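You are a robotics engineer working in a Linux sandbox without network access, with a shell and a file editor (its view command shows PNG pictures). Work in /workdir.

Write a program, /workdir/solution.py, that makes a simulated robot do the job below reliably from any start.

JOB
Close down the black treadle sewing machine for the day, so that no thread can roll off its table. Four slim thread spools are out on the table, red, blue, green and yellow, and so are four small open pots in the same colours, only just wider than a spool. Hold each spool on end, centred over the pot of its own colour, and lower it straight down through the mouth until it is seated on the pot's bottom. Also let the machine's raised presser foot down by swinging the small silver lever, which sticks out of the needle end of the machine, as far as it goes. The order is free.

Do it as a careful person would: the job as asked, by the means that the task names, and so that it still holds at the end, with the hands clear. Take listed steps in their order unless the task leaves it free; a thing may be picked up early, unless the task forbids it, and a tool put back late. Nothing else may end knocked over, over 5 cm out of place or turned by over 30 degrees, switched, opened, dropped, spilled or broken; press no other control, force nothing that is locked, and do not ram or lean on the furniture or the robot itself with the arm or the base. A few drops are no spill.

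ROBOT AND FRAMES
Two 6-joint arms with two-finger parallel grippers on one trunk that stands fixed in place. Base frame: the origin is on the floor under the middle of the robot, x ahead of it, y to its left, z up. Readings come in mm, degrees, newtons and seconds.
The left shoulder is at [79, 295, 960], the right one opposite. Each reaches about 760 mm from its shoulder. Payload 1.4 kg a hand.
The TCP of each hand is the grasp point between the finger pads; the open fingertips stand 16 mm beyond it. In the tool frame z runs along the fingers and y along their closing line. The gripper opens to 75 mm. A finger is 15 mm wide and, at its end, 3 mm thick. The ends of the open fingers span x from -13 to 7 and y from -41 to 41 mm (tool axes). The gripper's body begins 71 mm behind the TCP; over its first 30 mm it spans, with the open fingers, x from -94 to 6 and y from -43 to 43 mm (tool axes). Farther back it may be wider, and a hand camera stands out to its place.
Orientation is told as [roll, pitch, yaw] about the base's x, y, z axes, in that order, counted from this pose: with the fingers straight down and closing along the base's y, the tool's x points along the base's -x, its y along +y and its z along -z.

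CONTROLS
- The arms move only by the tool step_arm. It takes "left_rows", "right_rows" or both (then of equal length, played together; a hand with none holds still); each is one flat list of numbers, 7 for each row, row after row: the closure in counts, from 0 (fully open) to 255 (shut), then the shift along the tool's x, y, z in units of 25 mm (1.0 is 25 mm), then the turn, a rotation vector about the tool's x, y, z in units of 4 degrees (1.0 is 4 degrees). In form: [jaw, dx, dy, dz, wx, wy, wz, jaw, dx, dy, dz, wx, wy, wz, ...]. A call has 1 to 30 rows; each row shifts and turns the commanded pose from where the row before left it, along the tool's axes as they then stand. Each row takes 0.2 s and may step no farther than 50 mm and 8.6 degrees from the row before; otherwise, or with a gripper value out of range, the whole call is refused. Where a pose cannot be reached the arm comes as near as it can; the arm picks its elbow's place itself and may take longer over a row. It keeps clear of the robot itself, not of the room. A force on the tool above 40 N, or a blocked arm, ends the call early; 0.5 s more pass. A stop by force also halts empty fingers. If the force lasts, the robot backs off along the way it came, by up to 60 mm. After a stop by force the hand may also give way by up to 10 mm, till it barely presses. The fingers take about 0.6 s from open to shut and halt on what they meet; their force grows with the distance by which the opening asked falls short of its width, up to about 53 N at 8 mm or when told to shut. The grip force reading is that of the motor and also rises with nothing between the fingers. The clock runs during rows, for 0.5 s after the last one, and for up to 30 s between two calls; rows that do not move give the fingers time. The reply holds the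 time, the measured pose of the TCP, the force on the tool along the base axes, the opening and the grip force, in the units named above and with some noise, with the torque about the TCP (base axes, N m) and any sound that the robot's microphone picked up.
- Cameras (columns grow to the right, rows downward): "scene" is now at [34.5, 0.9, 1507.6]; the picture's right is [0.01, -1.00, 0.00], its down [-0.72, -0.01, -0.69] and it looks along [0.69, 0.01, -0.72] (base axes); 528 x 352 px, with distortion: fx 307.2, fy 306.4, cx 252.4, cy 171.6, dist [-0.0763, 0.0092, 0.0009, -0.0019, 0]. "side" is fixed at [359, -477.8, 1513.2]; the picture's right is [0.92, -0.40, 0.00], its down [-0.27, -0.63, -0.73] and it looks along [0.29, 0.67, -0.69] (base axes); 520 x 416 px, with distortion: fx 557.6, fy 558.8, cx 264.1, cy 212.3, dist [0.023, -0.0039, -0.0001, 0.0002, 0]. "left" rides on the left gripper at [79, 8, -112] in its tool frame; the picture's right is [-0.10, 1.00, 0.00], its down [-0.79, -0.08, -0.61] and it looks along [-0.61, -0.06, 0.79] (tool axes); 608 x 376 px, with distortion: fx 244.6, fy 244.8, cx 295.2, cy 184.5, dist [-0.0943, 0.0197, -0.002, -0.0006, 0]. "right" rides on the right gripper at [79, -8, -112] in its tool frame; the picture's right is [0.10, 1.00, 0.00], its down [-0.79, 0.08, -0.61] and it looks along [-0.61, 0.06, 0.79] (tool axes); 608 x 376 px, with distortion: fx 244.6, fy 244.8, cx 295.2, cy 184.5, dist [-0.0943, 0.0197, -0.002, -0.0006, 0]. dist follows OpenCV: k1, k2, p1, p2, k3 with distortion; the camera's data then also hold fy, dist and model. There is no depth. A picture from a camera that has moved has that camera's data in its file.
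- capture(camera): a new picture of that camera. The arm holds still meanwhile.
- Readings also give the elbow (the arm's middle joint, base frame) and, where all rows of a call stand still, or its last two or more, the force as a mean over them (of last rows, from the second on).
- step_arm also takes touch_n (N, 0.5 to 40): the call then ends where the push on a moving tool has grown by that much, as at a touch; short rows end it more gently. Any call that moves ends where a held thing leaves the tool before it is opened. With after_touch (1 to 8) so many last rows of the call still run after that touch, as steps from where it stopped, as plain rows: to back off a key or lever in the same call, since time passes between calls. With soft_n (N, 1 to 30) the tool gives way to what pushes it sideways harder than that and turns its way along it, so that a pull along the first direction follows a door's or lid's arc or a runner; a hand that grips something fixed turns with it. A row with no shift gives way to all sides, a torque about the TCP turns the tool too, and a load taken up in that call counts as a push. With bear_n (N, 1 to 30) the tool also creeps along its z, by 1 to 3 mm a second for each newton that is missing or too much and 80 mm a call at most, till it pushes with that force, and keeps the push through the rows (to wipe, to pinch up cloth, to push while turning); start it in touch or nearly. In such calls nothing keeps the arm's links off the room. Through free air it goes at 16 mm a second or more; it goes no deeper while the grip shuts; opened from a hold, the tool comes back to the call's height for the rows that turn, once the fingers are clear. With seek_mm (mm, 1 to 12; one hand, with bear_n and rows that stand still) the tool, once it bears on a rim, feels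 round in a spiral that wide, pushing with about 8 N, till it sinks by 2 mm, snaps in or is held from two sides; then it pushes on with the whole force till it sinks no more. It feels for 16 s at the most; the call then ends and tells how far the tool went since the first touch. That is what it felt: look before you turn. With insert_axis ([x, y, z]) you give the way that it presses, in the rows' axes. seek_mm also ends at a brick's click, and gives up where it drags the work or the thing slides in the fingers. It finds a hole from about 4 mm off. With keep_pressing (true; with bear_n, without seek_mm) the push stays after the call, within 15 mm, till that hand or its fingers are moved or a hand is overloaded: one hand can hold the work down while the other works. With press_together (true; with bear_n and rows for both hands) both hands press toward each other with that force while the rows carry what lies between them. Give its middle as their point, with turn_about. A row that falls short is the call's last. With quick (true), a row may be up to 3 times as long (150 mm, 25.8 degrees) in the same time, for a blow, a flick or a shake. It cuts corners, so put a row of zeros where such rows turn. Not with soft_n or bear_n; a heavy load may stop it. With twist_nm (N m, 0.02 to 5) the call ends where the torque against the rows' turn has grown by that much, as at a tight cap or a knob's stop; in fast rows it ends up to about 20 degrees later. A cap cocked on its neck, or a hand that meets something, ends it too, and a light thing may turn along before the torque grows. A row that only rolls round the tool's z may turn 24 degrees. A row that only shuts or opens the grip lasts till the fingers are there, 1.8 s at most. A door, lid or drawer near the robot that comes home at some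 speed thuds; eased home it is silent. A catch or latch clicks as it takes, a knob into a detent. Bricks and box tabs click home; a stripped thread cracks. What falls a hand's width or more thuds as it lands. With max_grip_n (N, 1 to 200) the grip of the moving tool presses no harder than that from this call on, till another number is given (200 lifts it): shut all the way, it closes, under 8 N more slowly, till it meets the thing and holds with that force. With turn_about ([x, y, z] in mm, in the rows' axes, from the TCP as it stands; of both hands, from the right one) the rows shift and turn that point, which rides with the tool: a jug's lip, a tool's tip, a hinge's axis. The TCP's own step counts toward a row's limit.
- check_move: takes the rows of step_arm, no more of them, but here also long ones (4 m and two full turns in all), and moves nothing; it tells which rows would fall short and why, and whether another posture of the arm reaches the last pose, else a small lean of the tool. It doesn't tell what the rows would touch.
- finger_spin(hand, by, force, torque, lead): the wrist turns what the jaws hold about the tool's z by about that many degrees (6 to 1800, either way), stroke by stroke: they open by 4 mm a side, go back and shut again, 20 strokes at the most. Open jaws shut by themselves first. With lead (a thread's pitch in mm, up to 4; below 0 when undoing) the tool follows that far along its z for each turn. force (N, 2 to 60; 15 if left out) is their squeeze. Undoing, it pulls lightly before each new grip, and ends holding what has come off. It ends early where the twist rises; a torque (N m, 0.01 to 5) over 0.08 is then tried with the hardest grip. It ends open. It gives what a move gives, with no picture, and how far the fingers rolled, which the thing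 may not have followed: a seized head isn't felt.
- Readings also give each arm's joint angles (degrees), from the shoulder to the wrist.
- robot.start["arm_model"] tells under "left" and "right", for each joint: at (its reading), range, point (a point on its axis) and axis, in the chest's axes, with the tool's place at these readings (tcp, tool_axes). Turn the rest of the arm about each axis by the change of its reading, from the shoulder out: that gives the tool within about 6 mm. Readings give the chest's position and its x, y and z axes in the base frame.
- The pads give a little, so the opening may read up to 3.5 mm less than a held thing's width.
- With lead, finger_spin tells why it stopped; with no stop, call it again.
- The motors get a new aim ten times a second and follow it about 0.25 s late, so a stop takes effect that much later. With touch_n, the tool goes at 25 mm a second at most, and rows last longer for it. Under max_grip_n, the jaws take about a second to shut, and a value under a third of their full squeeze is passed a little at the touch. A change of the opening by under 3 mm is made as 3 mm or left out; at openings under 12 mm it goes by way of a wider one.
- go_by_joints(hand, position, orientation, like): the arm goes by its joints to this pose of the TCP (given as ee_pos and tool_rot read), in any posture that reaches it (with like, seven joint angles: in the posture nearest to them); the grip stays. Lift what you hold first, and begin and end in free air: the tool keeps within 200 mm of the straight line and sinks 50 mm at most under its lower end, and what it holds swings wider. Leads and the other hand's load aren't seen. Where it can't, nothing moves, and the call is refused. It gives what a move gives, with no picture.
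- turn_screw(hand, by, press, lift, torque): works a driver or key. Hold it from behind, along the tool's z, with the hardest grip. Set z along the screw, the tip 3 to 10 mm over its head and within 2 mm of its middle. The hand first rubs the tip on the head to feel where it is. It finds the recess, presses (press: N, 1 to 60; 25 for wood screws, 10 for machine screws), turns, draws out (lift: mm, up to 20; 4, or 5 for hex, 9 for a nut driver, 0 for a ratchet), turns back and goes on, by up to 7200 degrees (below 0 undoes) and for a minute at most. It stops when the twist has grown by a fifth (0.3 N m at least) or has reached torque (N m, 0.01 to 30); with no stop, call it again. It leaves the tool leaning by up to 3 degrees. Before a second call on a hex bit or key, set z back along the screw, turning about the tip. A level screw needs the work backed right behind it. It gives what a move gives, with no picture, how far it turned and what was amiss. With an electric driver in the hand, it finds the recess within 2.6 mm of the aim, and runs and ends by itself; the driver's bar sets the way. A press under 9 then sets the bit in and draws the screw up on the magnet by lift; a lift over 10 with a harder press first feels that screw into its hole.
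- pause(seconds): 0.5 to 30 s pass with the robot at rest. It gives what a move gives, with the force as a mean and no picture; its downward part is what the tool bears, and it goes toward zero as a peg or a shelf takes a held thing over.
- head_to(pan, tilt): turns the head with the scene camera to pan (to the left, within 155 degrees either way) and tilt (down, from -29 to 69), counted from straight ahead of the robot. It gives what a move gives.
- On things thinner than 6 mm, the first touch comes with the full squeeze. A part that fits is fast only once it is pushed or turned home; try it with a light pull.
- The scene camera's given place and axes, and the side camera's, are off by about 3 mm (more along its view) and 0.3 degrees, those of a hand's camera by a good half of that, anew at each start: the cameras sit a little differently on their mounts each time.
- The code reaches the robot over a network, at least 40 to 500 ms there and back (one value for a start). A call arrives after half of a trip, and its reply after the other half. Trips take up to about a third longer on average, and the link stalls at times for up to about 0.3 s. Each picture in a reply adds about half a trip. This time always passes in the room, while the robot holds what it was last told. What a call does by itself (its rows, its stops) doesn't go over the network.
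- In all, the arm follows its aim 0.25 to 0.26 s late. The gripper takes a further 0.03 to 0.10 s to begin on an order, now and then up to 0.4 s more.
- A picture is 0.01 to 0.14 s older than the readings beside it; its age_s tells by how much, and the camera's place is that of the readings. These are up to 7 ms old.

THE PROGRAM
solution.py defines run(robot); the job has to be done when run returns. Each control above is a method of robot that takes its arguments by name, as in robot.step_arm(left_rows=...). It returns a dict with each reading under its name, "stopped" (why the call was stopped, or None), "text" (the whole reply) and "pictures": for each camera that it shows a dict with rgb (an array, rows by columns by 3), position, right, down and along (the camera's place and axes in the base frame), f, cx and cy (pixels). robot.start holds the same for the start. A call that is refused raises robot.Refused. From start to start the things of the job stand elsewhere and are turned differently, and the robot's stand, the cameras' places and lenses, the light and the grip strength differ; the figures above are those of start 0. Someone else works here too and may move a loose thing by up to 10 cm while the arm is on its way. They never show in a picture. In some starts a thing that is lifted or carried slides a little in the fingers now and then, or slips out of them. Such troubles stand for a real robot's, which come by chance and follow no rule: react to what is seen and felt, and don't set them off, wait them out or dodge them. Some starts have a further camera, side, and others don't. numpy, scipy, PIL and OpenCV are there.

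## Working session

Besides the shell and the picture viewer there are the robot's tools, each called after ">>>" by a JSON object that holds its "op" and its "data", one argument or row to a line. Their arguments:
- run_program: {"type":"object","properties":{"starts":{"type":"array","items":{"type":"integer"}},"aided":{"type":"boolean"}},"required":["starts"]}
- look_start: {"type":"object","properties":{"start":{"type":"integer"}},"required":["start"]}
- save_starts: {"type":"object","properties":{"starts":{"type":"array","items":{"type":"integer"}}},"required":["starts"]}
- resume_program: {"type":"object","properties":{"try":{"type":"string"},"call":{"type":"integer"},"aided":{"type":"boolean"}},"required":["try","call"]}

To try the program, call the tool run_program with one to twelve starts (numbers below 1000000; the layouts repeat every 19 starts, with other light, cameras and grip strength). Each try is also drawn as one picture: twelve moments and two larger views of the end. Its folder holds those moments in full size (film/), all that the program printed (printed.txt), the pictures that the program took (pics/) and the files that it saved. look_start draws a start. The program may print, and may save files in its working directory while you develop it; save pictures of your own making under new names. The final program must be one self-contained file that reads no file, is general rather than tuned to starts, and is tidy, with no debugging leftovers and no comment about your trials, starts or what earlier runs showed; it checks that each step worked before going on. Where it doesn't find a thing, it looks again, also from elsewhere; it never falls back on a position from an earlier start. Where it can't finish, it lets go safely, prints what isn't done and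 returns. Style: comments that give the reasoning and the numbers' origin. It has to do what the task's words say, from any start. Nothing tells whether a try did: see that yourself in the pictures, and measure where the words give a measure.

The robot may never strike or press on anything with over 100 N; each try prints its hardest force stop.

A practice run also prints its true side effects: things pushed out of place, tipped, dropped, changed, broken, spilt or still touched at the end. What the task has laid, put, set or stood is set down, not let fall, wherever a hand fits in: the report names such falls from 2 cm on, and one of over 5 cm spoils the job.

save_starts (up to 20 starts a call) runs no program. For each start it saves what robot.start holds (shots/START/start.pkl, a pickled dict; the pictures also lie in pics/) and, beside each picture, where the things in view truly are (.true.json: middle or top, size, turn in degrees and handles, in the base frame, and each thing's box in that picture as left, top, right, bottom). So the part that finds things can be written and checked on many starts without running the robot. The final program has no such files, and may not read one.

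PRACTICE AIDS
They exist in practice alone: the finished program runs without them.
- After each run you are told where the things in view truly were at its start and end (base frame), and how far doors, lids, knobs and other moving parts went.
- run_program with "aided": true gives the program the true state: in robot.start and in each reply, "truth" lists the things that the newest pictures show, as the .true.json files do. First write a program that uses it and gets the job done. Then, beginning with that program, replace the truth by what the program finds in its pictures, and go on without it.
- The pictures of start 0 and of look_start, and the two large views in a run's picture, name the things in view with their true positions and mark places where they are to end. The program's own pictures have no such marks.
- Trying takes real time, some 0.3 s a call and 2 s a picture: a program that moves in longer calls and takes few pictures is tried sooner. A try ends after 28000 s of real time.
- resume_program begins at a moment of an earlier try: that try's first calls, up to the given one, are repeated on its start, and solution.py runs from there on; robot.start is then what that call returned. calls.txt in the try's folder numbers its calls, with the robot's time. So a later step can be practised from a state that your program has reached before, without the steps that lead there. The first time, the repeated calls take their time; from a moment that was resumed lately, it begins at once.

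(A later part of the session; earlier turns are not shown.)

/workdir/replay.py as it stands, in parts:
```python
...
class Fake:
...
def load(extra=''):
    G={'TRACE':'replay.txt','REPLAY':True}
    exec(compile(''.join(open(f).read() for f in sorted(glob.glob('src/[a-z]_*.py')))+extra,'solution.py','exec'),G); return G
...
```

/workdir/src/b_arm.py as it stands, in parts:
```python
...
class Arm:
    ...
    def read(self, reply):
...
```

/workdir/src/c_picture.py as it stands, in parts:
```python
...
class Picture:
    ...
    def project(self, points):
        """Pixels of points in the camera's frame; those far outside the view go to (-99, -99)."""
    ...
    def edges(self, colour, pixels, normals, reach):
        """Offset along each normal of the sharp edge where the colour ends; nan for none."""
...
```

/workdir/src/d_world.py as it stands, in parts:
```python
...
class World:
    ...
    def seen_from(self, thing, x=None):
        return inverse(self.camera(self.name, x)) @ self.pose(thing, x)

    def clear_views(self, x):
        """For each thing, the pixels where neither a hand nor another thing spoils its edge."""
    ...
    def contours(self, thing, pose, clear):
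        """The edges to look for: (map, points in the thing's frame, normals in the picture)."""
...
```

```bash
cd /workdir && cat src/g_job.py src/z_dev.py x.py; cat tv.sh tv2.sh build.sh
```

```text
# ---------------------------------------------------------------------------- the job
GRIP_N = 22  # holds a spool from swinging and does it no harm
PARKED = {"left": frame([250, 480, 1050], hand_axes(20, 30)),  # out of the head's view
          "right": frame([300, -330, 1000], hand_axes(0, 45))}
HEAD_VIEWS = ((0, 50), (-18, 46), (18, 54), (0, 62))
SHOULDER = np.eye(6)[1]


class Job:
    def __init__(self, robot):
        self.robot = robot
        left, right = Arm(robot, "left"), Arm(robot, "right")
        left.partner, right.partner = right, left
        self.arms = {"left": left, "right": right}
        self.world = World(robot, self.arms)
        self.eyes = []  # the cameras that watch the present step

    # ---- moving
    def load(self, arm):
        return next((s for s in self.world.spools.values() if s.holder == arm.side), None)

    def follow(self, arm, path, **options):
        self.check(arm, arm.follow(path, **options))

    def check(self, arm, stopped):
        self.world.follow_arms()
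        spool = self.load(arm)
        if spool and arm.opening < 15:
            spool.anchor = spool.holder = None
            raise Trouble(f"the {spool.name} has slipped out of the fingers")
        if stopped:
            raise Trouble(f"the {arm.side} arm was stopped: {stopped}")

    def travel(self, arm, goal):
        arm.go(arm.fk(arm.command))
        self.follow(arm, route(self.world, arm, goal))

    def slide(self, arm, goal, pace=8, **options):
        path = straight_line(self.world, arm, goal, pace)
        if arm.slack(path[-1]) < -4:
            raise Trouble(f"the {arm.side} arm is at the end of its reach")
        self.follow(arm, path, **options)

    def rise(self, arm, height):
        self.slide(arm, shifted(self.world.tool(arm), height * UP))

    def settle(self, arm, goal, tolerance, watch):
        """Move the TCP to a goal, which every look revises."""
        for _ in range(6):
            self.slide(arm, goal())
            watch()
            miss = (goal() - self.world.tool(arm))[:3, 3]
            if np.hypot(*miss[:2]) < tolerance and abs(miss[2]) < tolerance:
                return
        raise Trouble(f"the {arm.side} hand stays {np.linalg.norm(miss):.1f} mm off its aim")

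    def park(self, arm):
        if np.linalg.norm((self.world.tool(arm) - PARKED[arm.side])[:3, 3]) > 40:
            self.travel(arm, PARKED[arm.side])

    # ---- looking
    def watch(self, things, names=None):
        """Look with the cameras; each of the things has to be seen by one of them."""
        seen = set().union(*(self.world.look(name)[0] for name in names or self.eyes))
        if not seen >= set(things):
            seen |= self.world.look("scene")[0]
        for thing in things:
            if thing not in seen:
                raise Trouble(f"the {thing.name} is not seen where it was")

    def survey(self):
        """Find the machine and the loose things with the head, turning it if need be."""
        world = self.world
        for pan, tilt in HEAD_VIEWS:
            self.arms["left"].hear(self.robot.head_to(pan=pan, tilt=tilt))
            if world.machine.anchor is None:
                world.capture("scene")
                pose = find_machine(world)
                if pose is None:
                    continue
                world.place(world.machine, pose, [9, 9, 0, 0, 0, 2.5])
            for thing in world.look("scene")[1] - {world.machine}:
                if not thing.seated:
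                    thing.anchor = None
            if world.jar is None:
                world.jar = find_jar(world)
            find_things(world)
            world.look("scene")
            if len(world.things) == 8 and world.jar is not None:
                return

    def post(self, arm, spots, busy):
        """Set the other hand where its camera watches this arm's work from the side."""
        world, other = self.world, arm.partner
        pose = lookout(world, other, spots, busy)
        self.eyes = [arm.side, "scene" if pose is None else other.side]
        if pose is None:
            return self.park(other)
        if hand_gap(apply(pose, hull(other)), apply(world.tool(arm), hull(arm))) < 60:
            self.park(arm)
        self.travel(other, pose)
        world.look(other.side)

    # ---- the spools
    def take(self, arm, spool, yaw, pitch):
        world, planned = self.world, self.world.foot(spool)

        def over(height, back=0):
            pose = holding(world.foot(spool), yaw, pitch)
            return shifted(pose, height * UP - back * unit(pose[:3, 2] * [1, 1, 0]))

        def watch(names=None):
            self.watch([spool], names)
            if np.linalg.norm(world.foot(spool) - planned) > 20:
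                raise Trouble(f"the {spool.name} has been moved")
            if gap(world, apply(over(0), hull(arm, OPEN)), [spool]) < 1:
                raise Trouble(f"there is no room round the {spool.name}")

        arm.grip(OPEN)
        self.travel(arm, over(100, 70))
        watch([arm.side])
        self.travel(arm, over(55, 10))
        watch()
        self.settle(arm, lambda: over(GRIP_DEPTH + 10), 4.5, lambda: watch([arm.side]))
        self.settle(arm, lambda: over(0), 2.5, watch)
        arm.grip(0, GRIP_N)
        # The pads give up to 3.5 mm, and the spool is 23 to 25 mm across.
        if not 17 < arm.opening < 28:
            raise Trouble(f"the fingers shut to {arm.opening:.0f} mm on the {spool.name}")
        world.attach(spool, arm.side)
        world.loosen(spool, [0.7, 2.5, 0.7, 2.5, 1.5, 0])  # the closing pads centre it
        self.rise(arm, POT_H + 24)
        self.watch([spool])

    def upright(self, arm, spool, foot):
        """Pose of the TCP at which the held spool stands upright on this point."""
        held = self.world.pose(spool)
        return frame(foot, turn_onto(held[:3, 2], UP)) @ shifted(self.world.tool(arm), -held[:3, 3])

    def enter(self, arm, spool, pot, watch):
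        """Bring the held spool's lower end through the pot's mouth. Every joint that moves adds
        to the scatter, so the last millimetres are left to the shoulder alone: the spool is
        lined up where that joint's arc leads through the middle of the mouth."""
        world = self.world

        def swing():  # the foot's way for one degree of the shoulder
            move = world.tool_at(arm, arm.q + SHOULDER) @ inverse(world.tool(arm))
            return apply(move, world.foot(spool)) - world.foot(spool)

        def on_arc(height):
            return world.foot(pot) + POT_H * UP + (height + 1) * swing() / swing()[2]

        def height():
            return world.foot(spool)[2] - world.foot(pot)[2] - POT_H

        def lined_up(tolerance):
            return (np.linalg.norm((world.foot(spool) - on_arc(height()))[:2]) < tolerance
                    and 1.5 < height() < 11 and world.pose(spool)[2, 2] > np.cos(np.radians(2.5)))

        def dip(to):
            goal = arm.q + SHOULDER * (to - height()) / swing()[2]
            self.follow(arm, joint_line(arm, arm.q, goal, 4), free=to > 0)

        for _ in range(12):
            for _ in range(4):
                if lined_up(0.8):
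                    break
                goal = arm.spare(world.joints_for(arm, self.upright(arm, spool, on_arc(7))),
                                 apply(inverse(world.tool(arm)), world.foot(spool)))
                self.follow(arm, joint_line(arm, arm.q, goal, 5))
            watch()
            if lined_up(1.2):
                dip(-7)  # on the rim this presses with about 2 N
                world.loosen(pot, 0.4 * World.STANDING)
                watch()
                if height() < -3.5:
                    return
                dip(7)
                world.loosen(pot, 1.5 * World.STANDING)
                watch()
        raise Trouble(f"the {spool.name} does not go into its pot")

    def put(self, arm, spool, pot, pitch):
        world, planned = self.world, self.world.foot(pot)

        def over(height):
            return self.upright(arm, spool, world.foot(pot) + height * UP)

        def watch(names=None):
            self.watch([spool, pot], names)
            if np.linalg.norm(world.foot(pot) - planned) > 20:
                raise Trouble(f"the {pot.name} has been moved")

        filled = {c for c in COLOURS if world.spools[c].seated}
        cost, yaw = cheapest(world, stances(world, arm, pot, [pitch]), spool.colour,
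                             filled).get(pitch, (np.inf, None))
        if cost > 100:
            raise Trouble(f"the {arm.side} hand has no reach or room at the {pot.name}")
        above = over(POT_H + 24)
        spin = frame(world.foot(pot), turn([0, 0, yaw - bearing([0, 0], above[:3, 2])]))
        self.travel(arm, spin @ shifted(above, -world.foot(pot)))
        watch()
        self.slide(arm, over(POT_H + 9), pace=5)
        self.enter(arm, spool, pot, watch)
        # Aiming 4 mm below the floor seats the spool for sure, with under 2 N.
        for height in (POT_FLOOR + 13, POT_FLOOR - 4, POT_FLOOR - 7):
            self.slide(arm, over(height), pace=4, free=False)
            world.loosen(pot, 0.5 * World.STANDING)
            watch()
            if (world.foot(spool) - world.foot(pot))[2] < POT_FLOOR + 1.5:
                break
        else:
            raise Trouble(f"the {spool.name} does not go down to the pot's bottom")
        arm.grip(OPEN)
        world.place(spool, shifted(world.pose(pot), POT_FLOOR * UP), [1.5, 1.5, 3, 2, 2, 0])
        spool.seated = True
        self.rise(arm, GRIP_DEPTH + 25)
        watch()

    def store_next(self, colours):
        world = self.world
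        colour, arm, pitch, take_yaw, put_yaw = plan(world, colours)
        spool, pot = world.spools[colour], world.pots[colour]
        spots = [world.foot(spool), world.foot(pot)]
        self.post(arm, spots, [holding(spots[0], take_yaw, pitch), holding(spots[1], put_yaw, pitch)])
        self.take(arm, spool, take_yaw, pitch)
        for attempt in range(3):
            try:
                return self.put(arm, spool, pot, pitch)
            except Trouble:
                if not spool.holder or attempt == 2:
                    raise
                self.rise(arm, TABLE + POT_H + 24 - world.foot(spool)[2])

    def recover(self):
        world = self.world
        for arm in self.arms.values():
            if self.load(arm):
                raise Trouble("holding")
            arm.grip(max(OPEN, arm.opening))
            if world.tool(arm)[2, 3] < 870:
                self.rise(arm, 880 - world.tool(arm)[2, 3])
        for arm in self.arms.values():
            self.park(arm)
        self.survey()

    # ---- the lever
    def swing_lever(self, arm, stance):
        """Swing the held paddle up in strokes, pulling harder wherever it stalls, till it has
        come to the place of its stop and a harder pull takes it no farther."""
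        world = self.world

        def reached():
            return min(np.arange(-15, LEVER_SWING + 15, 0.5), key=lambda a: np.linalg.norm(
                (pinching(world, stance, a)[0] - world.tool(arm))[:3, 3]))

        def ease_to(command):
            self.check(arm, arm.send(list(arm.command + eased(3)[:, None] * (command - arm.command))))

        pull, stalls, self.lever = 5, 0, reached()
        while pull < 36 and not (stalls >= 2 and self.lever < 6):
            aim = self.lever - np.clip(self.lever + 2, 0, 16)
            along = unit((paddle(world, aim - 1) - paddle(world, aim))[:3, 3])
            ease_to(arm.straining(world.joints_for(arm, pinching(world, stance, aim)[0]), pull * along))
            if arm.opening < 7:
                raise Trouble("the lever has slipped out of the fingers")
            gain, self.lever = self.lever - reached(), reached()
            note('   pull', pull, 'angle', self.lever, 'off', (world.tool(arm) - pinching(world, stance, self.lever)[0])[:3, 3], 'lag', arm.command - arm.q, [t['now'] for t in self.robot.truth if 'lever' in t['name']])
            stalls = stalls + 1 if gain < 3 else 0
            pull += 3.5 * (gain < 9)
        ease_to(arm.q + arm.lead.mean(axis=0))
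        if self.lever >= 6:
            raise Trouble(f"the lever sticks {self.lever:.0f} degrees before its stop")

    def lower_foot(self):
        world = self.world
        arm, stance = lever_stance(world)

        def before(distance):
            pose = pinching(world, stance, LEVER_SWING)[0]
            return shifted(pose, -distance * pose[:3, 2])

        self.park(arm.partner)
        self.eyes = [arm.side]
        arm.grip(LEVER_OPEN)
        self.travel(arm, before(70))
        self.watch([world.machine])
        self.settle(arm, lambda: before(22), 3.5, lambda: self.watch([]))
        self.settle(arm, lambda: before(0), 2.5, lambda: self.watch([]))
        arm.grip(0, 35)
        if not 9 < arm.opening < 22:  # the paddle is 15 to 17 mm across, by the slant
            raise Trouble(f"the fingers shut to {arm.opening:.0f} mm on the lever")
        self.swing_lever(arm, stance)
        arm.grip(LEVER_OPEN - 4)
        self.slide(arm, drawn_back(world.tool(arm)), free=False)
        self.watch([], [arm.side, "scene"])

    def run(self):
        for side, arm in self.arms.items():
            arm.go(PARKED[side])
        self.survey()
        for _ in range(7):
            colours = [c for c in COLOURS if not self.world.spools[c].seated
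                       and self.world.spools[c].anchor is not None
                       and self.world.pots[c].anchor is not None]
            if not colours:
                break
            try:
                self.store_next(colours)
            except Trouble as trouble:
                print(trouble)
                self.recover()
        self.lower_foot()
        for arm in self.arms.values():
            self.park(arm)


def run(robot):
    Job(robot).run()


# ======== dev only
import pickle, traceback, time as _time
np.set_printoptions(precision=1, suppress=True, linewidth=250)
_LOG = []; _WALL = {}; _T0 = _time.time()
_TR = None
def note(*a):
    global _TR
    if _TR is None: _TR = open(globals().get('TRACE', 'trace.txt'), 'w')
    print(*a, file=_TR, flush=True)
def _strip(r):
    r = dict(r)
    if r.get('pictures'): r['pictures'] = {k: {**v, 'rgb': cv2.imencode('.png', np.asarray(v['rgb'], np.uint8))[1]} for k, v in r['pictures'].items()}
    return r
class Spy:
    def __init__(self, robot):
        self.robot, self.start, self.Refused, self.n, self.truth = robot, robot.start, robot.Refused, 0, []
        _LOG.append(('start', {}, _strip(robot.start)))
    def __getattr__(self, name):
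        def call(**kw):
            self.n += 1; w0 = _time.time()
            try: r = getattr(self.robot, name)(**kw)
            except self.Refused as e:
                _LOG.append((name, kw, str(e))); note(self.n, name, 'REFUSED', e); raise
            _LOG.append((name, kw, _strip(r))); _WALL.setdefault(name, []).append(_time.time() - w0)
            if r.get('truth'): self.truth = r['truth']
            if name != 'capture':
                side = kw.get('hand') or ('left' if 'left_rows' in kw else 'right')
                extra = {k: v for k, v in kw.items() if 'rows' not in k and k not in ('hand', 'position', 'orientation', 'like')}
                snd = [l for l in r.get('text', '').split('\n') if 'sound' in l.lower() or 'heard' in l.lower()]
                note(self.n, name[:4], side[0].upper(), len(kw.get(side + '_rows', [])) // 7, extra or '', 't%.0f' % r['time'], r[side + '_ee_pos'], 'F', r.get(side + '_mean force') or r[side + '_wrist_force'], 'w', r[side + '_grip_width'], r[side + '_finger_force'], r['stopped'] or '', *snd)
            return r
        return call
def short(t): return 'M' if t.kind == 'machine' else t.colour[0] + t.kind[0]
def overlay(w):
    p = w.picture; S = 2
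    im = cv2.resize(np.asarray(p.data['rgb'], np.uint8), None, fx=S, fy=S, interpolation=cv2.INTER_CUBIC)
    views = w.clear_views(w.x)
    for t in w.things + [w.machine] * (w.machine.anchor is not None):
        for colour, pts, nr, px in w.contours(t, w.seen_from(t), views[t]):
            off = p.edges(colour, px, nr, 2)
            for q, o in zip(px, off): cv2.circle(im, tuple(((q + .5) * S - .5).round().astype(int).tolist()), 1, (255, 255, 255) if abs(o) < 1.5 else (255, 0, 255), -1)
    for arm in w.arms.values():
        if arm.side != w.name:
            for q in p.project(apply(inverse(w.camera(w.name)) @ w.tool(arm), hull(arm))): cv2.circle(im, tuple(((q + .5) * S - .5).round().astype(int).tolist()), 1, (0, 255, 255), -1)
    return im
_look = World.look
def _dlook(self, name):
    t0 = _time.process_time(); before = self.camera(name) if name != 'scene' else None
    seen, missing = _look(self, name)
    o = [self.robot.n, 'LOOK', name, ' '.join('%s%s%d/%d' % (short(t), '' if t in seen else '!' if t in missing else '?', *c) for t, c in self.counts.items())]
    if self.moved: o += ['MOVED', [short(t) for t in self.moved]]
    if before is not None: o += ['dcam', untwist(inverse(before) @ self.camera(name)).round(1)]
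    for c in COLOURS:
        s, p = self.spools[c], self.pots[c]
        if s.holder and p.anchor is not None:
            f = lambda x: self.pose(s, x)[:3, 3] - self.pose(p, x)[:3, 3]
            d, J = jacobian(f, self.x, self.columns(s.holder, [s, p]))
            o += ['| rel', d, 'sd', np.sqrt(np.diag(J @ self.P @ J.T)), 'tilt', np.degrees(self.pose(s)[:2, 2]), 'inhand', apply(inverse(self.tool(self.arms[s.holder])) @ self.pose(s), SPOOL_H * UP)]
    note(*o, '%.1fs' % (_time.process_time() - t0))
    if globals().get('OVER'): OVER(self)
    return seen, missing
World.look = _dlook
def _wrap(name):
    f = getattr(Job, name)
    def g(self, *a, **k):
        note('==', name, *[getattr(x, 'name', None) or getattr(x, 'side', None) or (round(x, 1) if isinstance(x, float) else x) for x in a if not isinstance(x, np.ndarray) and not callable(x)])
        try: return f(self, *a, **k)
        except Trouble as e: note('TROUBLE in', name, e); raise
        finally:
            if name in ('survey', 'put'): note('   est', *['%s%s' % (short(t), self.world.foot(t)) for t in self.world.things], 'M', self.world.machine.anchor is not None and self.world.foot(self.world.machine), 'jar', self.world.jar)
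    setattr(Job, name, g)
for _n in ('survey', 'take', 'put', 'enter', 'recover', 'lower_foot', 'set_down', 'stand_up'):
    if hasattr(Job, _n): _wrap(_n)
def run(robot):
    try: (globals().get('EXPERIMENT') or Job.run)(Job(Spy(robot)))
    except Exception as e: note(traceback.format_exc()); print('EXC', repr(e))
    finally:
        note('WALL', round(_time.time() - _T0), 'cpu', round(_time.process_time()), {k: (len(v), round(sum(v))) for k, v in _WALL.items()})
        if not globals().get('REPLAY'): pickle.dump(_LOG, open('log.pkl', 'wb'))
_follow = Arm.follow
def _dfollow(self, path, **k):
    q0, c0 = self.q.copy(), self.command.copy()
    r = _follow(self, path, **k)
    if globals().get('JOINTS'):
        f = lambda v: ' '.join('%6.2f' % x for x in v)
        note('      want', f(path[-1] - q0), '| got', f(self.q - q0), '| cmd-q', f(self.command - self.q), '| miss', (self.fk(self.q) - self.fk(path[-1]))[:3, 3])
    return r
Arm.follow = _dfollow
def EXPERIMENT(job):
    self=job; world=job.world
    for side, arm in job.arms.items(): arm.go(PARKED[side])
    job.survey()
    rng=np.random.default_rng(int(world.foot(world.machine)[0]*10))
    for colour in [['green','blue','red'],['blue','red','green'],['red','green','blue']][rng.integers(3)]:
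        try: _, arm, pitch, take_yaw, put_yaw = plan(world,[colour]); break
        except Trouble: pass
    spool,pot=world.spools[colour],world.pots[colour]
    spots=[world.foot(spool),world.foot(pot)]
    job.post(arm,spots,[holding(spots[0],take_yaw,pitch),holding(spots[1],put_yaw,pitch)])
    job.take(arm,spool,take_yaw,pitch)
    above=job.upright(arm,spool,world.foot(pot)+(POT_H+24)*UP)
    spin=frame(world.foot(pot),turn([0,0,put_yaw-bearing([0,0],above[:3,2])]))
    job.travel(arm,spin@shifted(above,-world.foot(pot)))
    watch=lambda names=None: job.watch([],names)
    watch()
    def swing():
        move=world.tool_at(arm,arm.q+SHOULDER)@inverse(world.tool(arm))
        return apply(move,world.foot(spool))-world.foot(spool)
    out=-unit(swing()*[1,1,0]); side=np.cross(UP,out); B=np.array([out,side,UP])
    height=lambda: world.foot(spool)[2]-world.foot(pot)[2]-POT_H
    def state(): return B@(world.foot(spool)-world.foot(pot)-POT_H*UP), np.degrees(B[:2]@world.pose(spool)[:3,2])
    def true():
        T=job.robot.truth; f=lambda n,th: min((t for t in T if t['name']==n),key=lambda t:np.linalg.norm((t['centre']-world.foot(th))[:2]),default=None)
        s,p=f('thread spool',spool),f('bead pot',pot)
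        if not s or not p: return '-'
        return '%s tilt %s/%s'%(B@(np.array(s['centre'])-28*world.pose(spool)[:3,2]-p['centre']-19*UP),s.get('tilt'),p.get('tilt'))
    for k in range(14):
        lean=[4,7,4,7,0][k%5]
        off=rng.uniform(-1.3,1.3,2)*(1 if lean else 0.3)+[-1.2*(lean>0),0]
        def on_arc(h): return world.foot(pot)+POT_H*UP+off@B[:2]+(h+1)*swing()/swing()[2]
        def goal(foot): return frame(foot,turn(side*(lean-1)))@shifted(job.upright(arm,spool,foot),-foot)
        miss=lambda: np.linalg.norm((world.foot(spool)-on_arc(height()))[:2])
        job.slide(arm,goal(on_arc(7)),pace=6)
        for _ in range(3):
            watch()
            if miss()<1.2 and 2<height()<11: break
            for _ in range(2):
                q=arm.spare(world.joints_for(arm,goal(on_arc(7))),apply(inverse(world.tool(arm)),world.foot(spool)))
                job.follow(arm,joint_line(arm,arm.q,q,5))
                if miss()<1.0 and 2<height()<11: break
        cross=B[:2]@(world.foot(spool)-on_arc(height()))+off; p0=world.foot(pot); l0=state()[1]
        job.follow(arm,joint_line(arm,arm.q,arm.q+SHOULDER*(-8-height())/swing()[2],4),free=False)
        world.loosen(pot,0.7*World.STANDING); watch()
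        msg='TRIAL lean %d %s cross %s -> %s true %s'%(lean,l0,cross,state()[0],true())
        if height()>-4.5:
            job.slide(arm,shifted(world.tool(arm),2*out-5*UP),pace=3,free=False)
            world.loosen(pot,1.0*World.STANDING); watch()
            msg+=' | push -> %s true %s'%(state()[0],true())
        note(msg,'IN' if height()<-4.5 else 'blocked','pot',B[:2]@(world.foot(pot)-p0))
        job.slide(arm,shifted(world.tool(arm),(8-height())*UP),pace=6)
        world.loosen(pot,1.0*World.STANDING)
    print('pitch',pitch)
#!/bin/bash
# compact trace: tv.sh RUN from to
if [ "$1" = r ]; then f=replay.txt; else f=$(ls -d runs/$1*)/trace.txt; fi
sed -E 's/ [0-9.]+s$//; s/dcam \[[^]]*\]//; s/ +/ /g; s/\[ /[/g; s/ \]/]/g' $f | sed -n "${2:-1},${3:-999}p" | cut -c1-230
#!/bin/bash
# very compact trace: tv2.sh RUN from_call to_call
f=$(ls -d runs/$1*)/trace.txt; [ "$1" = r ] && f=replay.txt
awk -v a=$2 -v b=$3 '{ if ($1 ~ /^[0-9]+$/) n=$1; if (n>=a && n<=b) print }' $f | sed -E 's/ [0-9.]+s$//; s/dcam \[[^]]*\]//; s/ +/ /g; s/\[ /[/g; s/ \]/]/g; s/ F \[[^]]*\] w [0-9.]+ [0-9.]+//; s/ sd \[[^]]*\]//; s/ M[?!]?[0-9]+\/[0-9]+//' | sed -E "$4" | cut -c1-200
#!/bin/bash
# build.sh [final | extra.py]
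cd /workdir
if [ "$1" = final ]; then cat src/[a-y]_*.py > solution.py; else cat src/[a-z]_*.py $1 > solution.py; fi
python3 -m py_compile solution.py && wc -l solution.py
```

```bash
cd /workdir && ls runs; for s in 0 1 4 7 10 12 15; do d=runs/014_start$s; [ -d $d ] && { echo "== $d"; grep -E "TRIAL|TROUBLE|== take" $d/trace.txt | sed -E 's/ +/ /g; s/\[ /[/g; s/ \]/]/g' | cut -c1-220; }; done
```

```text
002_start0
003_start0
004_start0
004_start4
005_start0
006_start0
007_start0
008_start0
009_start0
010_start0
011_start0
011_start10
012_start0
012_start12
013_start0
013_start10
013_start4
014_start1
014_start10
014_start12
014_start15
014_start4
014_start7
== runs/014_start1
== take right green spool 28.3 40
TRIAL lean 4 [2. -0.6] cross [-0.9 -0.2] -> [0.1 -0.3 -1.] true [0.4 -0.5 -1.] tilt 6/0 | push -> [1. 0.1 -6.9] true [0.9 0.4 -7.] tilt 6/0 IN pot [1. -0.4]
TRIAL lean 7 [5.8 -0.1] cross [-0.7 -1.9] -> [1.7 -2.8 1.3] true [1. -3. 1.2] tilt 10/0 | push -> [4.2 -3.1 1.4] true [4.1 -2.2 -0.9] tilt 9/7 blocked pot [4.9 -0.5]
TRIAL lean 4 [2.7 0.1] cross [-0.5 -0.2] -> [1.2 -0.3 -0.5] true [1.5 -0.4 0.] tilt 7/0 | push -> [1.2 0.3 -4.2] true [1.1 0.8 -4.] tilt 7/0 blocked pot [2.7 -1.]
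TRIAL lean 7 [5.8 0.6] cross [-0.3 -0.2] -> [0.6 -0.4 -0.4] true [1.1 -0.2 -0.8] tilt 10/0 | push -> [1.5 0.1 -1.8] true [1.3 -0.2 -1.8] tilt 10/0 blocked pot [3.4 -0.9]
TRIAL lean 0 [-1.5 1.] cross [-0.1 -0.4] -> [0.6 -0.7 -0.5] true [0.5 -0.5 0.] tilt 4/0 | push -> [4.6 -0.9 0.1] true [4.3 -1. -1.] tilt 3/3 blocked pot [3.5 -0.2]
TRIAL lean 4 [3. 0.7] cross [-2.6 -0.9] -> [-1.5 -1. -0.3] true [-1.9 -0.3 0.1] tilt 8/0 | push -> [-0.1 -1. 0.4] true [0.1 -1.2 1.1] tilt 7/0 blocked pot [2.8 -0.3]
TRIAL lean 7 [6.2 0.2] cross [-2.6 -1.5] -> [-1.4 -2.3 0.1] true [-1. -2.3 0.2] tilt 10/0 | push -> [1.9 -2.1 1.2] true [1.8 -2.3 1.1] tilt 9/0 blocked pot [3.5 -0.5]
TRIAL lean 4 [3.4 0.1] cross [-1.3 0.] -> [0.6 0. -1.8] true [0.5 0.1 -0.9] tilt 7/0 | push -> [1.2 0.6 -9.2] true [0.8 1. -8.9] tilt 7/0 IN pot [1.1 -0.]
TRIAL lean 7 [6.1 -0.] cross [-2. 0.9] -> [1.1 0.9 -1.7] true [1.3 0.2 -1.8] tilt 10/0 | push -> [1.5 0.7 -5.2] true [0.6 0.5 -4.8] tilt 9/0 IN pot [3.6 0.4]
TRIAL lean 0 [-1.2 0.9] cross [-0.1 -0.7] -> [2.8 -1.4 -0.4] true [2.3 -1.4 -1.] tilt 3/2 | push -> [5.7 -3. -0.2] true [5. -3.6 0.] tilt 2/3 blocked pot [5.8 2.]
TRIAL lean 4 [3.2 -0.3] cross [-2.4 1.7] -> [-0.9 1.3 -0.6] true [-0.8 2. 0.1] tilt 7/0 | push -> [1.6 0.8 -3.6] true [2.1 0.7 -3.] tilt 7/0 blocked pot [3.2 1.6]
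TRIAL lean 7 [6.7 -0.2] cross [-1.3 0.1] -> [0.6 -0.1 -2.8] true [1.1 0.2 -2.8] tilt 11/0 | push -> [1.2 0.2 -5.1] true [0.4 0.6 -4.8] tilt 11/0 IN pot [1.2 -0.3]
TRIAL lean 4 [3.7 0.1] cross [-1.1 -1.7] -> [0.5 -1.7 0.2] true [0.4 -2.2 0.1] tilt 8/0 | push -> [1.5 -0.3 -0.1] true [1.4 -0.4 0.1] tilt 8/0 blocked pot [3.4 -1.7]
TRIAL lean 7 [6.2 -0.1] cross [-1.5 0.2] -> [-0. 0.1 -1.6] true [-0.1 -0.3 -1.8] tilt 11/0 | push -> [0.6 -0. -8.9] true [1.2 0.2 -8.8] tilt 11/0 IN pot [0.5 0.2]
== runs/014_start4
== take right blue spool 27.5 45
TRIAL lean 4 [2.8 0.6] cross [-1.4 -0.9] -> [-0.4 -1. -0.6] true [-0.7 -0.7 0.] tilt 6/0 | push -> [0.7 -0.2 -5.3] true [0.5 -0.3 -4.9] tilt 6/0 IN pot [1.6 -1.]
TRIAL lean 7 [6.3 0.7] cross [-2.1 1.] -> [-0. -0. -2.3] true [0.1 0. -1.8] tilt 9/0 | push -> [0.5 -0. -7.6] true [-0. -0. -6.8] tilt 9/0 IN pot [-0.7 1.3]
TRIAL lean 4 [2.8 1.4] cross [-1.4 -1.3] -> [-0.9 -1.5 -0.9] true [-1.3 -2.1 0.1] tilt 6/0 | push -> [1. -0.1 -5.4] true [0.8 0.1 -4.9] tilt 7/0 IN pot [1.1 -0.6]
TRIAL lean 7 [6.5 1.1] cross [-2. -0.6] -> [-1.1 -0.6 -0.9] true [-1.2 -0.6 0.2] tilt 9/0 | push -> [0.4 0.1 -7.6] true [0. -0.1 -6.8] tilt 10/0 IN pot [1.1 -0.6]
TRIAL lean 0 [-1.2 -0.2] cross [0.4 0.5] -> [0.4 0. -8.7] true [0.8 0.4 -8.] tilt 3/0 IN pot [-2.5 0.1]
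TRIAL lean 4 [2.9 -0.] cross [-0.6 0.4] -> [0.3 0.3 -2.1] true [-0.5 0.5 -0.9] tilt 6/0 | push -> [1.1 0.8 -7.5] true [0.8 1. -6.9] tilt 6/0 IN pot [1.2 0.2]
TRIAL lean 7 [5.8 0.2] cross [-1.4 -0.1] -> [-0.5 -0.3 -2.2] true [-0.2 -0.6 -0.8] tilt 9/0 | push -> [1.1 -0. -6.9] true [0.3 0.2 -5.8] tilt 9/0 IN pot [0.3 0.3]
TRIAL lean 4 [3.4 0.4] cross [-1.5 0.8] -> [0.4 0.5 -2.2] true [-0.7 0.2 -0.9] tilt 7/0 | push -> [1.5 0.6 -7.1] true [0.6 0.5 -6.9] tilt 7/0 IN pot [0.7 0.3]
TRIAL lean 7 [6.1 0.3] cross [-1.8 -1.6] -> [-0.8 -2. -0.4] true [-0.6 -1.6 0.2] tilt 9/0 | push -> [1. -0.8 -0.8] true [0.1 -0.8 0.2] tilt 9/0 blocked pot [3.9 -1.5]
TRIAL lean 0 [-1.1 -0.] cross [-0.5 1.] -> [-0.2 1. -1.1] true [-0.8 0.5 0.] tilt 2/0 | push -> [5.2 2. -0.7] true [4.5 1.3 0.] tilt 2/0 blocked pot [1. 0.]
TRIAL lean 4 [2.9 1.1] cross [-1.3 -1.5] -> [-0.7 -1.7 -0.8] true [-0.6 -2.4 0.1] tilt 7/0 | push -> [1.3 -1.2 -0.3] true [1.3 -1.2 1.1] tilt 7/0 blocked pot [3.4 -0.6]
TRIAL lean 7 [6.1 0.9] cross [-2. 0.6] -> [-2.1 0.6 -0.9] true [-3.2 0.5 0.2] tilt 10/0 | push -> [0.6 0.5 -6.] true [0.3 0.7 -4.7] tilt 10/0 IN pot [-0.7 0.2]
TRIAL lean 4 [3. 0.7] cross [-1. -0.4] -> [-0.3 -0.9 -1.] true [-0.9 -0.9 0.1] tilt 6/0 | push -> [1.2 0.3 -5.6] true [0.7 0.5 -4.9] tilt 6/0 IN pot [0.8 0.]
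TRIAL lean 7 [6.1 0.2] cross [-0.4 1.4] -> [-0.5 1.2 -1.4] true [-0.9 0.8 -0.8] tilt 10/0 | push -> [1. 0.6 -4.4] true [0.2 0.2 -3.8] tilt 9/0 blocked pot [3.8 0.8]
== runs/014_start7
== take left green spool -2.5 35
TROUBLE in take the left arm is at the end of its reach
== runs/014_start10
== take left red spool -59.8 30
TRIAL lean 4 [2.3 -0.5] cross [-1. -0.3] -> [-1. -0.3 -1.8] true [-0.3 -0.1 -0.9] tilt 7/0 | push -> [1.4 -0.4 -5.5] true [1.3 -0.3 -4.] tilt 6/0 IN pot [0.8 0.7]
TRIAL lean 7 [5.9 -0.5] cross [-1.9 -0.8] -> [-0.5 -0.2 -1.7] true [-0.2 1. -0.8] tilt 11/0 | push -> [1.2 -1. -5.6] true [1.2 0.6 -4.8] tilt 10/0 IN pot [1.8 0.2]
TRIAL lean 4 [3.1 -0.5] cross [-0.8 1.] -> [0.2 1.2 -0.5] true [0.6 1.8 0.1] tilt 8/0 | push -> [0.7 0.8 -0.3] true [1.4 1.1 0.1] tilt 7/0 blocked pot [3.3 1.6]
TRIAL lean 7 [5.9 -0.2] cross [-1.5 -1.7] -> [-1.5 -1. -2.] true [-0.8 -0.6 -0.8] tilt 11/0 | push -> [0.9 -0.9 -4.2] true [1.1 0.4 -2.8] tilt 11/0 blocked pot [0.5 -0.1]
TRIAL lean 0 [-0.5 -0.1] cross [-0.4 0.4] -> [0. 0.6 -0.4] true [0.2 1.5 0.] tilt 4/0 | push -> [1.1 0.3 -0.7] true [0.9 0.7 0.] tilt 4/0 blocked pot [2.9 0.7]
TRIAL lean 4 [2.6 0.1] cross [-1.2 -0.9] -> [-0.8 -0.8 0.5] true [-0.4 -0.4 1.1] tilt 8/0 | push -> [0.9 -1. -3.5] true [1.2 -1.6 -2.9] tilt 8/0 blocked pot [0.7 -0.1]
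TRIAL lean 7 [6.2 -0.2] cross [-2.1 0.4] -> [-1.4 0.7 -1.1] true [-1.3 0.3 -0.8] tilt 11/0 | push -> [0.4 -0.2 -7.1] true [0.5 -0.9 -6.8] tilt 11/0 IN pot [0.2 1.5]
TRIAL lean 4 [2.7 0.5] cross [0. 1.] -> [0.8 1.5 -0.4] true [1.9 0.9 0.1] tilt 8/2 | push -> [1.2 0.2 -0.6] true [1.7 -0.4 0.1] tilt 7/0 blocked pot [5. 1.8]
TRIAL lean 7 [5.6 0.3] cross [-1.2 -0.3] -> [-1. -0.2 -1.6] true [-0.5 -1. -0.8] tilt 11/0 | push -> [0.9 -0.4 -7.4] true [1.5 0.1 -6.8] tilt 10/0 IN pot [2.7 0.6]
TRIAL lean 0 [-0.3 0.9] cross [-1.2 -0.4] -> [-0.4 -0.3 -1.1] true [0.5 0.1 0.] tilt 4/0 | push -> [0.3 -0.6 -6.8] true [0.7 -0.8 -6.] tilt 5/0 IN pot [1.4 0.4]
TRIAL lean 4 [2.8 0.6] cross [-1. -0.5] -> [-2. -0.6 -0.9] true [-1.9 -0.3 0.1] tilt 7/0 | push -> [0.4 -0.3 -6.2] true [1.2 0.3 -4.9] tilt 7/0 IN pot [0.8 -0.]
TRIAL lean 7 [5.4 0.5] cross [-1.6 -0.1] -> [-0.9 -0.3 -1.8] true [-0.1 0.4 -0.8] tilt 11/0 | push -> [0.7 -0. -6.3] true [1.3 0. -5.8] tilt 10/0 IN pot [1.6 0.2]
TRIAL lean 4 [3.2 -0.3] cross [-1.9 2.] -> [-0.9 2. -0.4] true [-0.3 3.4 1.1] tilt 8/1 | push -> [1.9 2.8 -0.2] true [2.2 3.5 0.] tilt 7/2 blocked pot [2.6 0.3]
TRIAL lean 7 [5.6 0.] cross [-0.8 -0.4] -> [-1.2 -0.3 -1.7] true [-0.2 0.6 -0.8] tilt 11/0 | push -> [0.6 -0.5 -4.6] true [0.4 -0.3 -3.8] tilt 11/0 IN pot [1.9 0.5]
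== runs/014_start12
== take left red spool -20.9 30
TRIAL lean 4 [3.1 0.1] cross [-3.1 0.8] -> [7.7 1.2 -1.1] true [3.5 0.6 0.4] tilt 6/0 | push -> [11.1 0.4 -5.7] true [6.1 -0.4 -4.6] tilt 6/0 IN pot [0.3 -0.2]
TRIAL lean 7 [8.8 0.4] cross [-2.9 -1.2] -> [-2.7 -0.8 -3.5] true [-5.9 -0.7 0.4] tilt 24/0 | push -> [-1.7 -0.5 -3.6] true [-5.8 -0.6 0.4] tilt 24/0 blocked pot [-1.2 -0.2]
== runs/014_start15
== take left blue spool -22.4 35
TRIAL lean 4 [3.2 -1.] cross [-0.8 -0.9] -> [-1.8 -1.5 -0.7] true [-1.4 -1.9 0.1] tilt 4/0 | push -> [0.1 -1.2 -0.7] true [1.4 -1.7 -1.] tilt 3/3 blocked pot [6.7 -2.2]
```

```bash
cd /workdir && cat replay.py; ./tv2.sh 014_start4 1 40 's/^([0-9]+) LOOK (left|right|scene) [^|]*/\1 \2 /' | head -60
```

```text
"""replay.py RUN [n1,n2..] : feed the logged replies to the present code; overlays of these call numbers to v/o_N.png"""
import sys,glob,pickle,cv2,numpy as np
from PIL import Image
def unstrip(r):
    r=dict(r)
    if r.get('pictures'): r['pictures']={k:{**v,'rgb':cv2.imdecode(v['rgb'],1)} for k,v in r['pictures'].items()}
    return r
class Fake:
    class Refused(Exception): pass
    def __init__(self,run): self.log=pickle.load(open(glob.glob(f'runs/{run}*/log.pkl')[0],'rb')); self.start=unstrip(self.log[0][2]); self.k=0
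    def __getattr__(self,name):
        def call(**kw):
            self.k+=1
            if self.k>=len(self.log): raise SystemExit
            n,k,r=self.log[self.k]
            if n!=name or k.get('camera')!=kw.get('camera'): print('diverged at',self.k,n,name); raise SystemExit
            if isinstance(r,str): raise self.Refused(r)
            return unstrip(r)
        return call
def load(extra=''):
    G={'TRACE':'replay.txt','REPLAY':True}
    exec(compile(''.join(open(f).read() for f in sorted(glob.glob('src/[a-z]_*.py')))+extra,'solution.py','exec'),G); return G
if __name__=='__main__':
    G=load(open(sys.argv[3]).read() if len(sys.argv)>3 else ''); want=[int(x) for x in sys.argv[2].split(',')] if len(sys.argv)>2 else []
    def over(w):
        if w.robot.n in want: Image.fromarray(G['overlay'](w)).save(f'v/o_{w.robot.n}.png')
        if want and w.robot.n>=max(want): raise SystemExit
    G['OVER']=over
    G['run'](Fake(sys.argv[1]))
1 go_b L 0 t1 [250.0, 481.2, 1051.6] 
2 go_b R 0 t3 [300.2, -329.9, 1000.8] 
== survey
3 head R 0 {'pan': 0, 'tilt': 50} t4 [300.1, -329.9, 1000.7] 
5 LOOK scene
6 scene 
 est rs[541.1 92.3 760.] bs[631.2 -2.9 760.] gs[679.6 -55.5 760.] ys[712. -85.6 760.] rp[480.9 63.7 760.] bp[548.8 -45.9 760.] gp[631.6 -99.6 760.] yp[682.9 -178.4 760.] M [755.1 109.8 760.] jar [812.
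7 go_b L 0 t9 [250.0, 480.9, 1051.4] 
8 step L 30 t16 [492.3, 148.0, 910.6] 
9 step L 4 t18 [492.1, 144.0, 908.7] 
10 left 
== take right blue spool 27.5 45
11 step R 3 t20 [299.6, -329.9, 1000.6] 
12 go_b R 0 t22 [299.6, -329.9, 1000.5] 
13 step R 30 t28 [552.5, -89.4, 945.5] 
14 step R 10 t31 [566.0, -37.5, 915.1] 
15 right 
16 go_b R 0 t33 [566.6, -38.2, 914.6] 
17 step R 14 t37 [616.9, -3.1, 879.7] 
18 right 
19 left 
20 step R 12 t42 [624.5, 0.1, 851.1] 
21 right 
22 step R 11 t46 [626.0, 1.5, 824.0] 
23 right 
24 left 
25 step R 6 t49 [624.8, 0.8, 820.5] 
26 right 
27 left 
28 step R 7 {'max_grip_n': 22} t54 [624.6, 0.6, 820.5] 
29 step R 18 t58 [623.9, -0.5, 881.0] 
30 right | rel [81.3 41.8 60.7] tilt [0.1 -0.6] inhand [-3.9 -0.5 0.8]
31 left | rel [81.3 41.8 60.5] tilt [-0.8 -1.2] inhand [-3.1 -0.5 0.1]
32 go_b R 0 t61 [623.7, 0.1, 881.6] 
33 step R 30 t68 [547.0, -38.9, 883.3] 
34 step R 6 t70 [541.9, -40.9, 879.8] 
35 right | rel [-0.9 -0.4 60.3] tilt [-0.3 -0.2] inhand [-3.1 -0.5 -0.4]
36 left | rel [-1.1 -0.5 60.3] tilt [-0. -0.] inhand [-3.2 -0.5 -0.1]
37 step R 10 t74 [546.1, -39.0, 864.7] 
38 right | rel [0.4 0.6 44.9] tilt [2.5 1.1] inhand [-2.9 -0.6 -0.5]
39 left | rel [0.3 0.5 45.] tilt [2.8 1.3] inhand [-3.1 -0.6 -0.3]
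40 step R 7 t78 [546.6, -38.8, 865.2] 
```

```bash
cd /workdir && cat > t13.py <<'EOF'
import sys,numpy as np,cv2
from PIL import Image
import replay
G=replay.load(open(sys.argv[3]).read() if len(sys.argv)>3 else ''); want=[int(x) for x in sys.argv[2].split(',')]
tiles=[]
def over(w):
    if w.robot.n in want:
        p=w.picture; s=[t for t in w.things if t.holder]
        s=s[0] if s else w.spools[sys.argv[4]]
        pose=w.seen_from(s); c=p.project(G['apply'](pose,np.array([[0,0,15.]])))[0]
        size=int(p.data['f']*75/np.linalg.norm(pose[:3,3])*0.75); S=int(round(260/size))
        x0,y0=int(c[0])-size,int(c[1])-size
        rgb=cv2.copyMakeBorder(np.asarray(p.data['rgb'],np.uint8),200,200,200,200,cv2.BORDER_CONSTANT)
        im=cv2.resize(rgb[y0+200:y0+200+2*size,x0+200:x0+200+2*size],None,fx=S,fy=S,interpolation=cv2.INTER_CUBIC)
        views=w.clear_views(w.x)
        for t in w.things:
            for colour,pts,nr,px in w.contours(t,w.seen_from(t),views[t]):
                off=p.edges(colour,px,nr,2)
                for q,o in zip(px,off): cv2.circle(im,tuple(((q-[x0,y0]+.5)*S-.5).round().astype(int).tolist()),1,(255,255,255) if abs(o)<1.5 else (255,0,255),-1)
        tiles.append(cv2.resize(im,(520,520)))
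        T=[t for t in w.robot.truth if t['name']=='thread spool']
        t=min(T,key=lambda t:np.linalg.norm(t['centre']-G['apply'](w.pose(s),28*G['UP'])))
        print(w.robot.n,w.name,'est axis',np.degrees(w.pose(s)[:2,2]),'est centre',G['apply'](w.pose(s),28*G['UP']),t)
    if w.robot.n>=max(want):
        while len(tiles)%3 and len(tiles)>3: tiles.append(tiles[0]*0)
        Image.fromarray(np.vstack([np.hstack(tiles[k:k+3]) for k in range(0,len(tiles),3)])).save('v/z.png'); raise SystemExit
G['OVER']=over
G['run'](replay.Fake(sys.argv[1]))
EOF
python3 t13.py 014_start4 26,27,30,31,35,36 x.py blue
```

```text
26 right est axis [0. 0.] est centre [630.   -5.6 788. ] {'name': 'thread spool', 'centre': [629.0, -3.0, 788.0], 'size': [25.0, 24.0, 56.0], 'yaw': 48.0, 'tilt': 0, 'foot_top_z': [760.0, 816.0]}
27 left est axis [0. 0.] est centre [630.   -5.6 788. ] {'name': 'thread spool', 'centre': [629.0, -3.0, 788.0], 'size': [25.0, 24.0, 56.0], 'yaw': 48.0, 'tilt': 0, 'foot_top_z': [760.0, 816.0]}
30 right est axis [ 0.1 -0.6] est centre [629.   -6.8 848.7] {'name': 'thread spool', 'centre': [628.0, -4.0, 849.0], 'size': [25.0, 24.0, 56.0], 'yaw': 48.0, 'tilt': 1, 'foot_top_z': [821.0, 877.0]}
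31 left est axis [-0.8 -1.2] est centre [628.6  -7.1 848.5] {'name': 'thread spool', 'centre': [628.0, -4.0, 849.0], 'size': [25.0, 24.0, 56.0], 'yaw': 48.0, 'tilt': 1, 'foot_top_z': [821.0, 877.0]}
35 right est axis [-0.3 -0.2] est centre [546.  -48.1 848.3] {'name': 'thread spool', 'centre': [545.0, -46.0, 849.0], 'size': [25.0, 24.0, 56.0], 'yaw': 49.0, 'tilt': 2, 'foot_top_z': [820.0, 877.0]}
36 left est axis [-0. -0.] est centre [546.1 -48.1 848.3] {'name': 'thread spool', 'centre': [545.0, -46.0, 849.0], 'size': [25.0, 24.0, 56.0], 'yaw': 49.0, 'tilt': 2, 'foot_top_z': [820.0, 877.0]}
```

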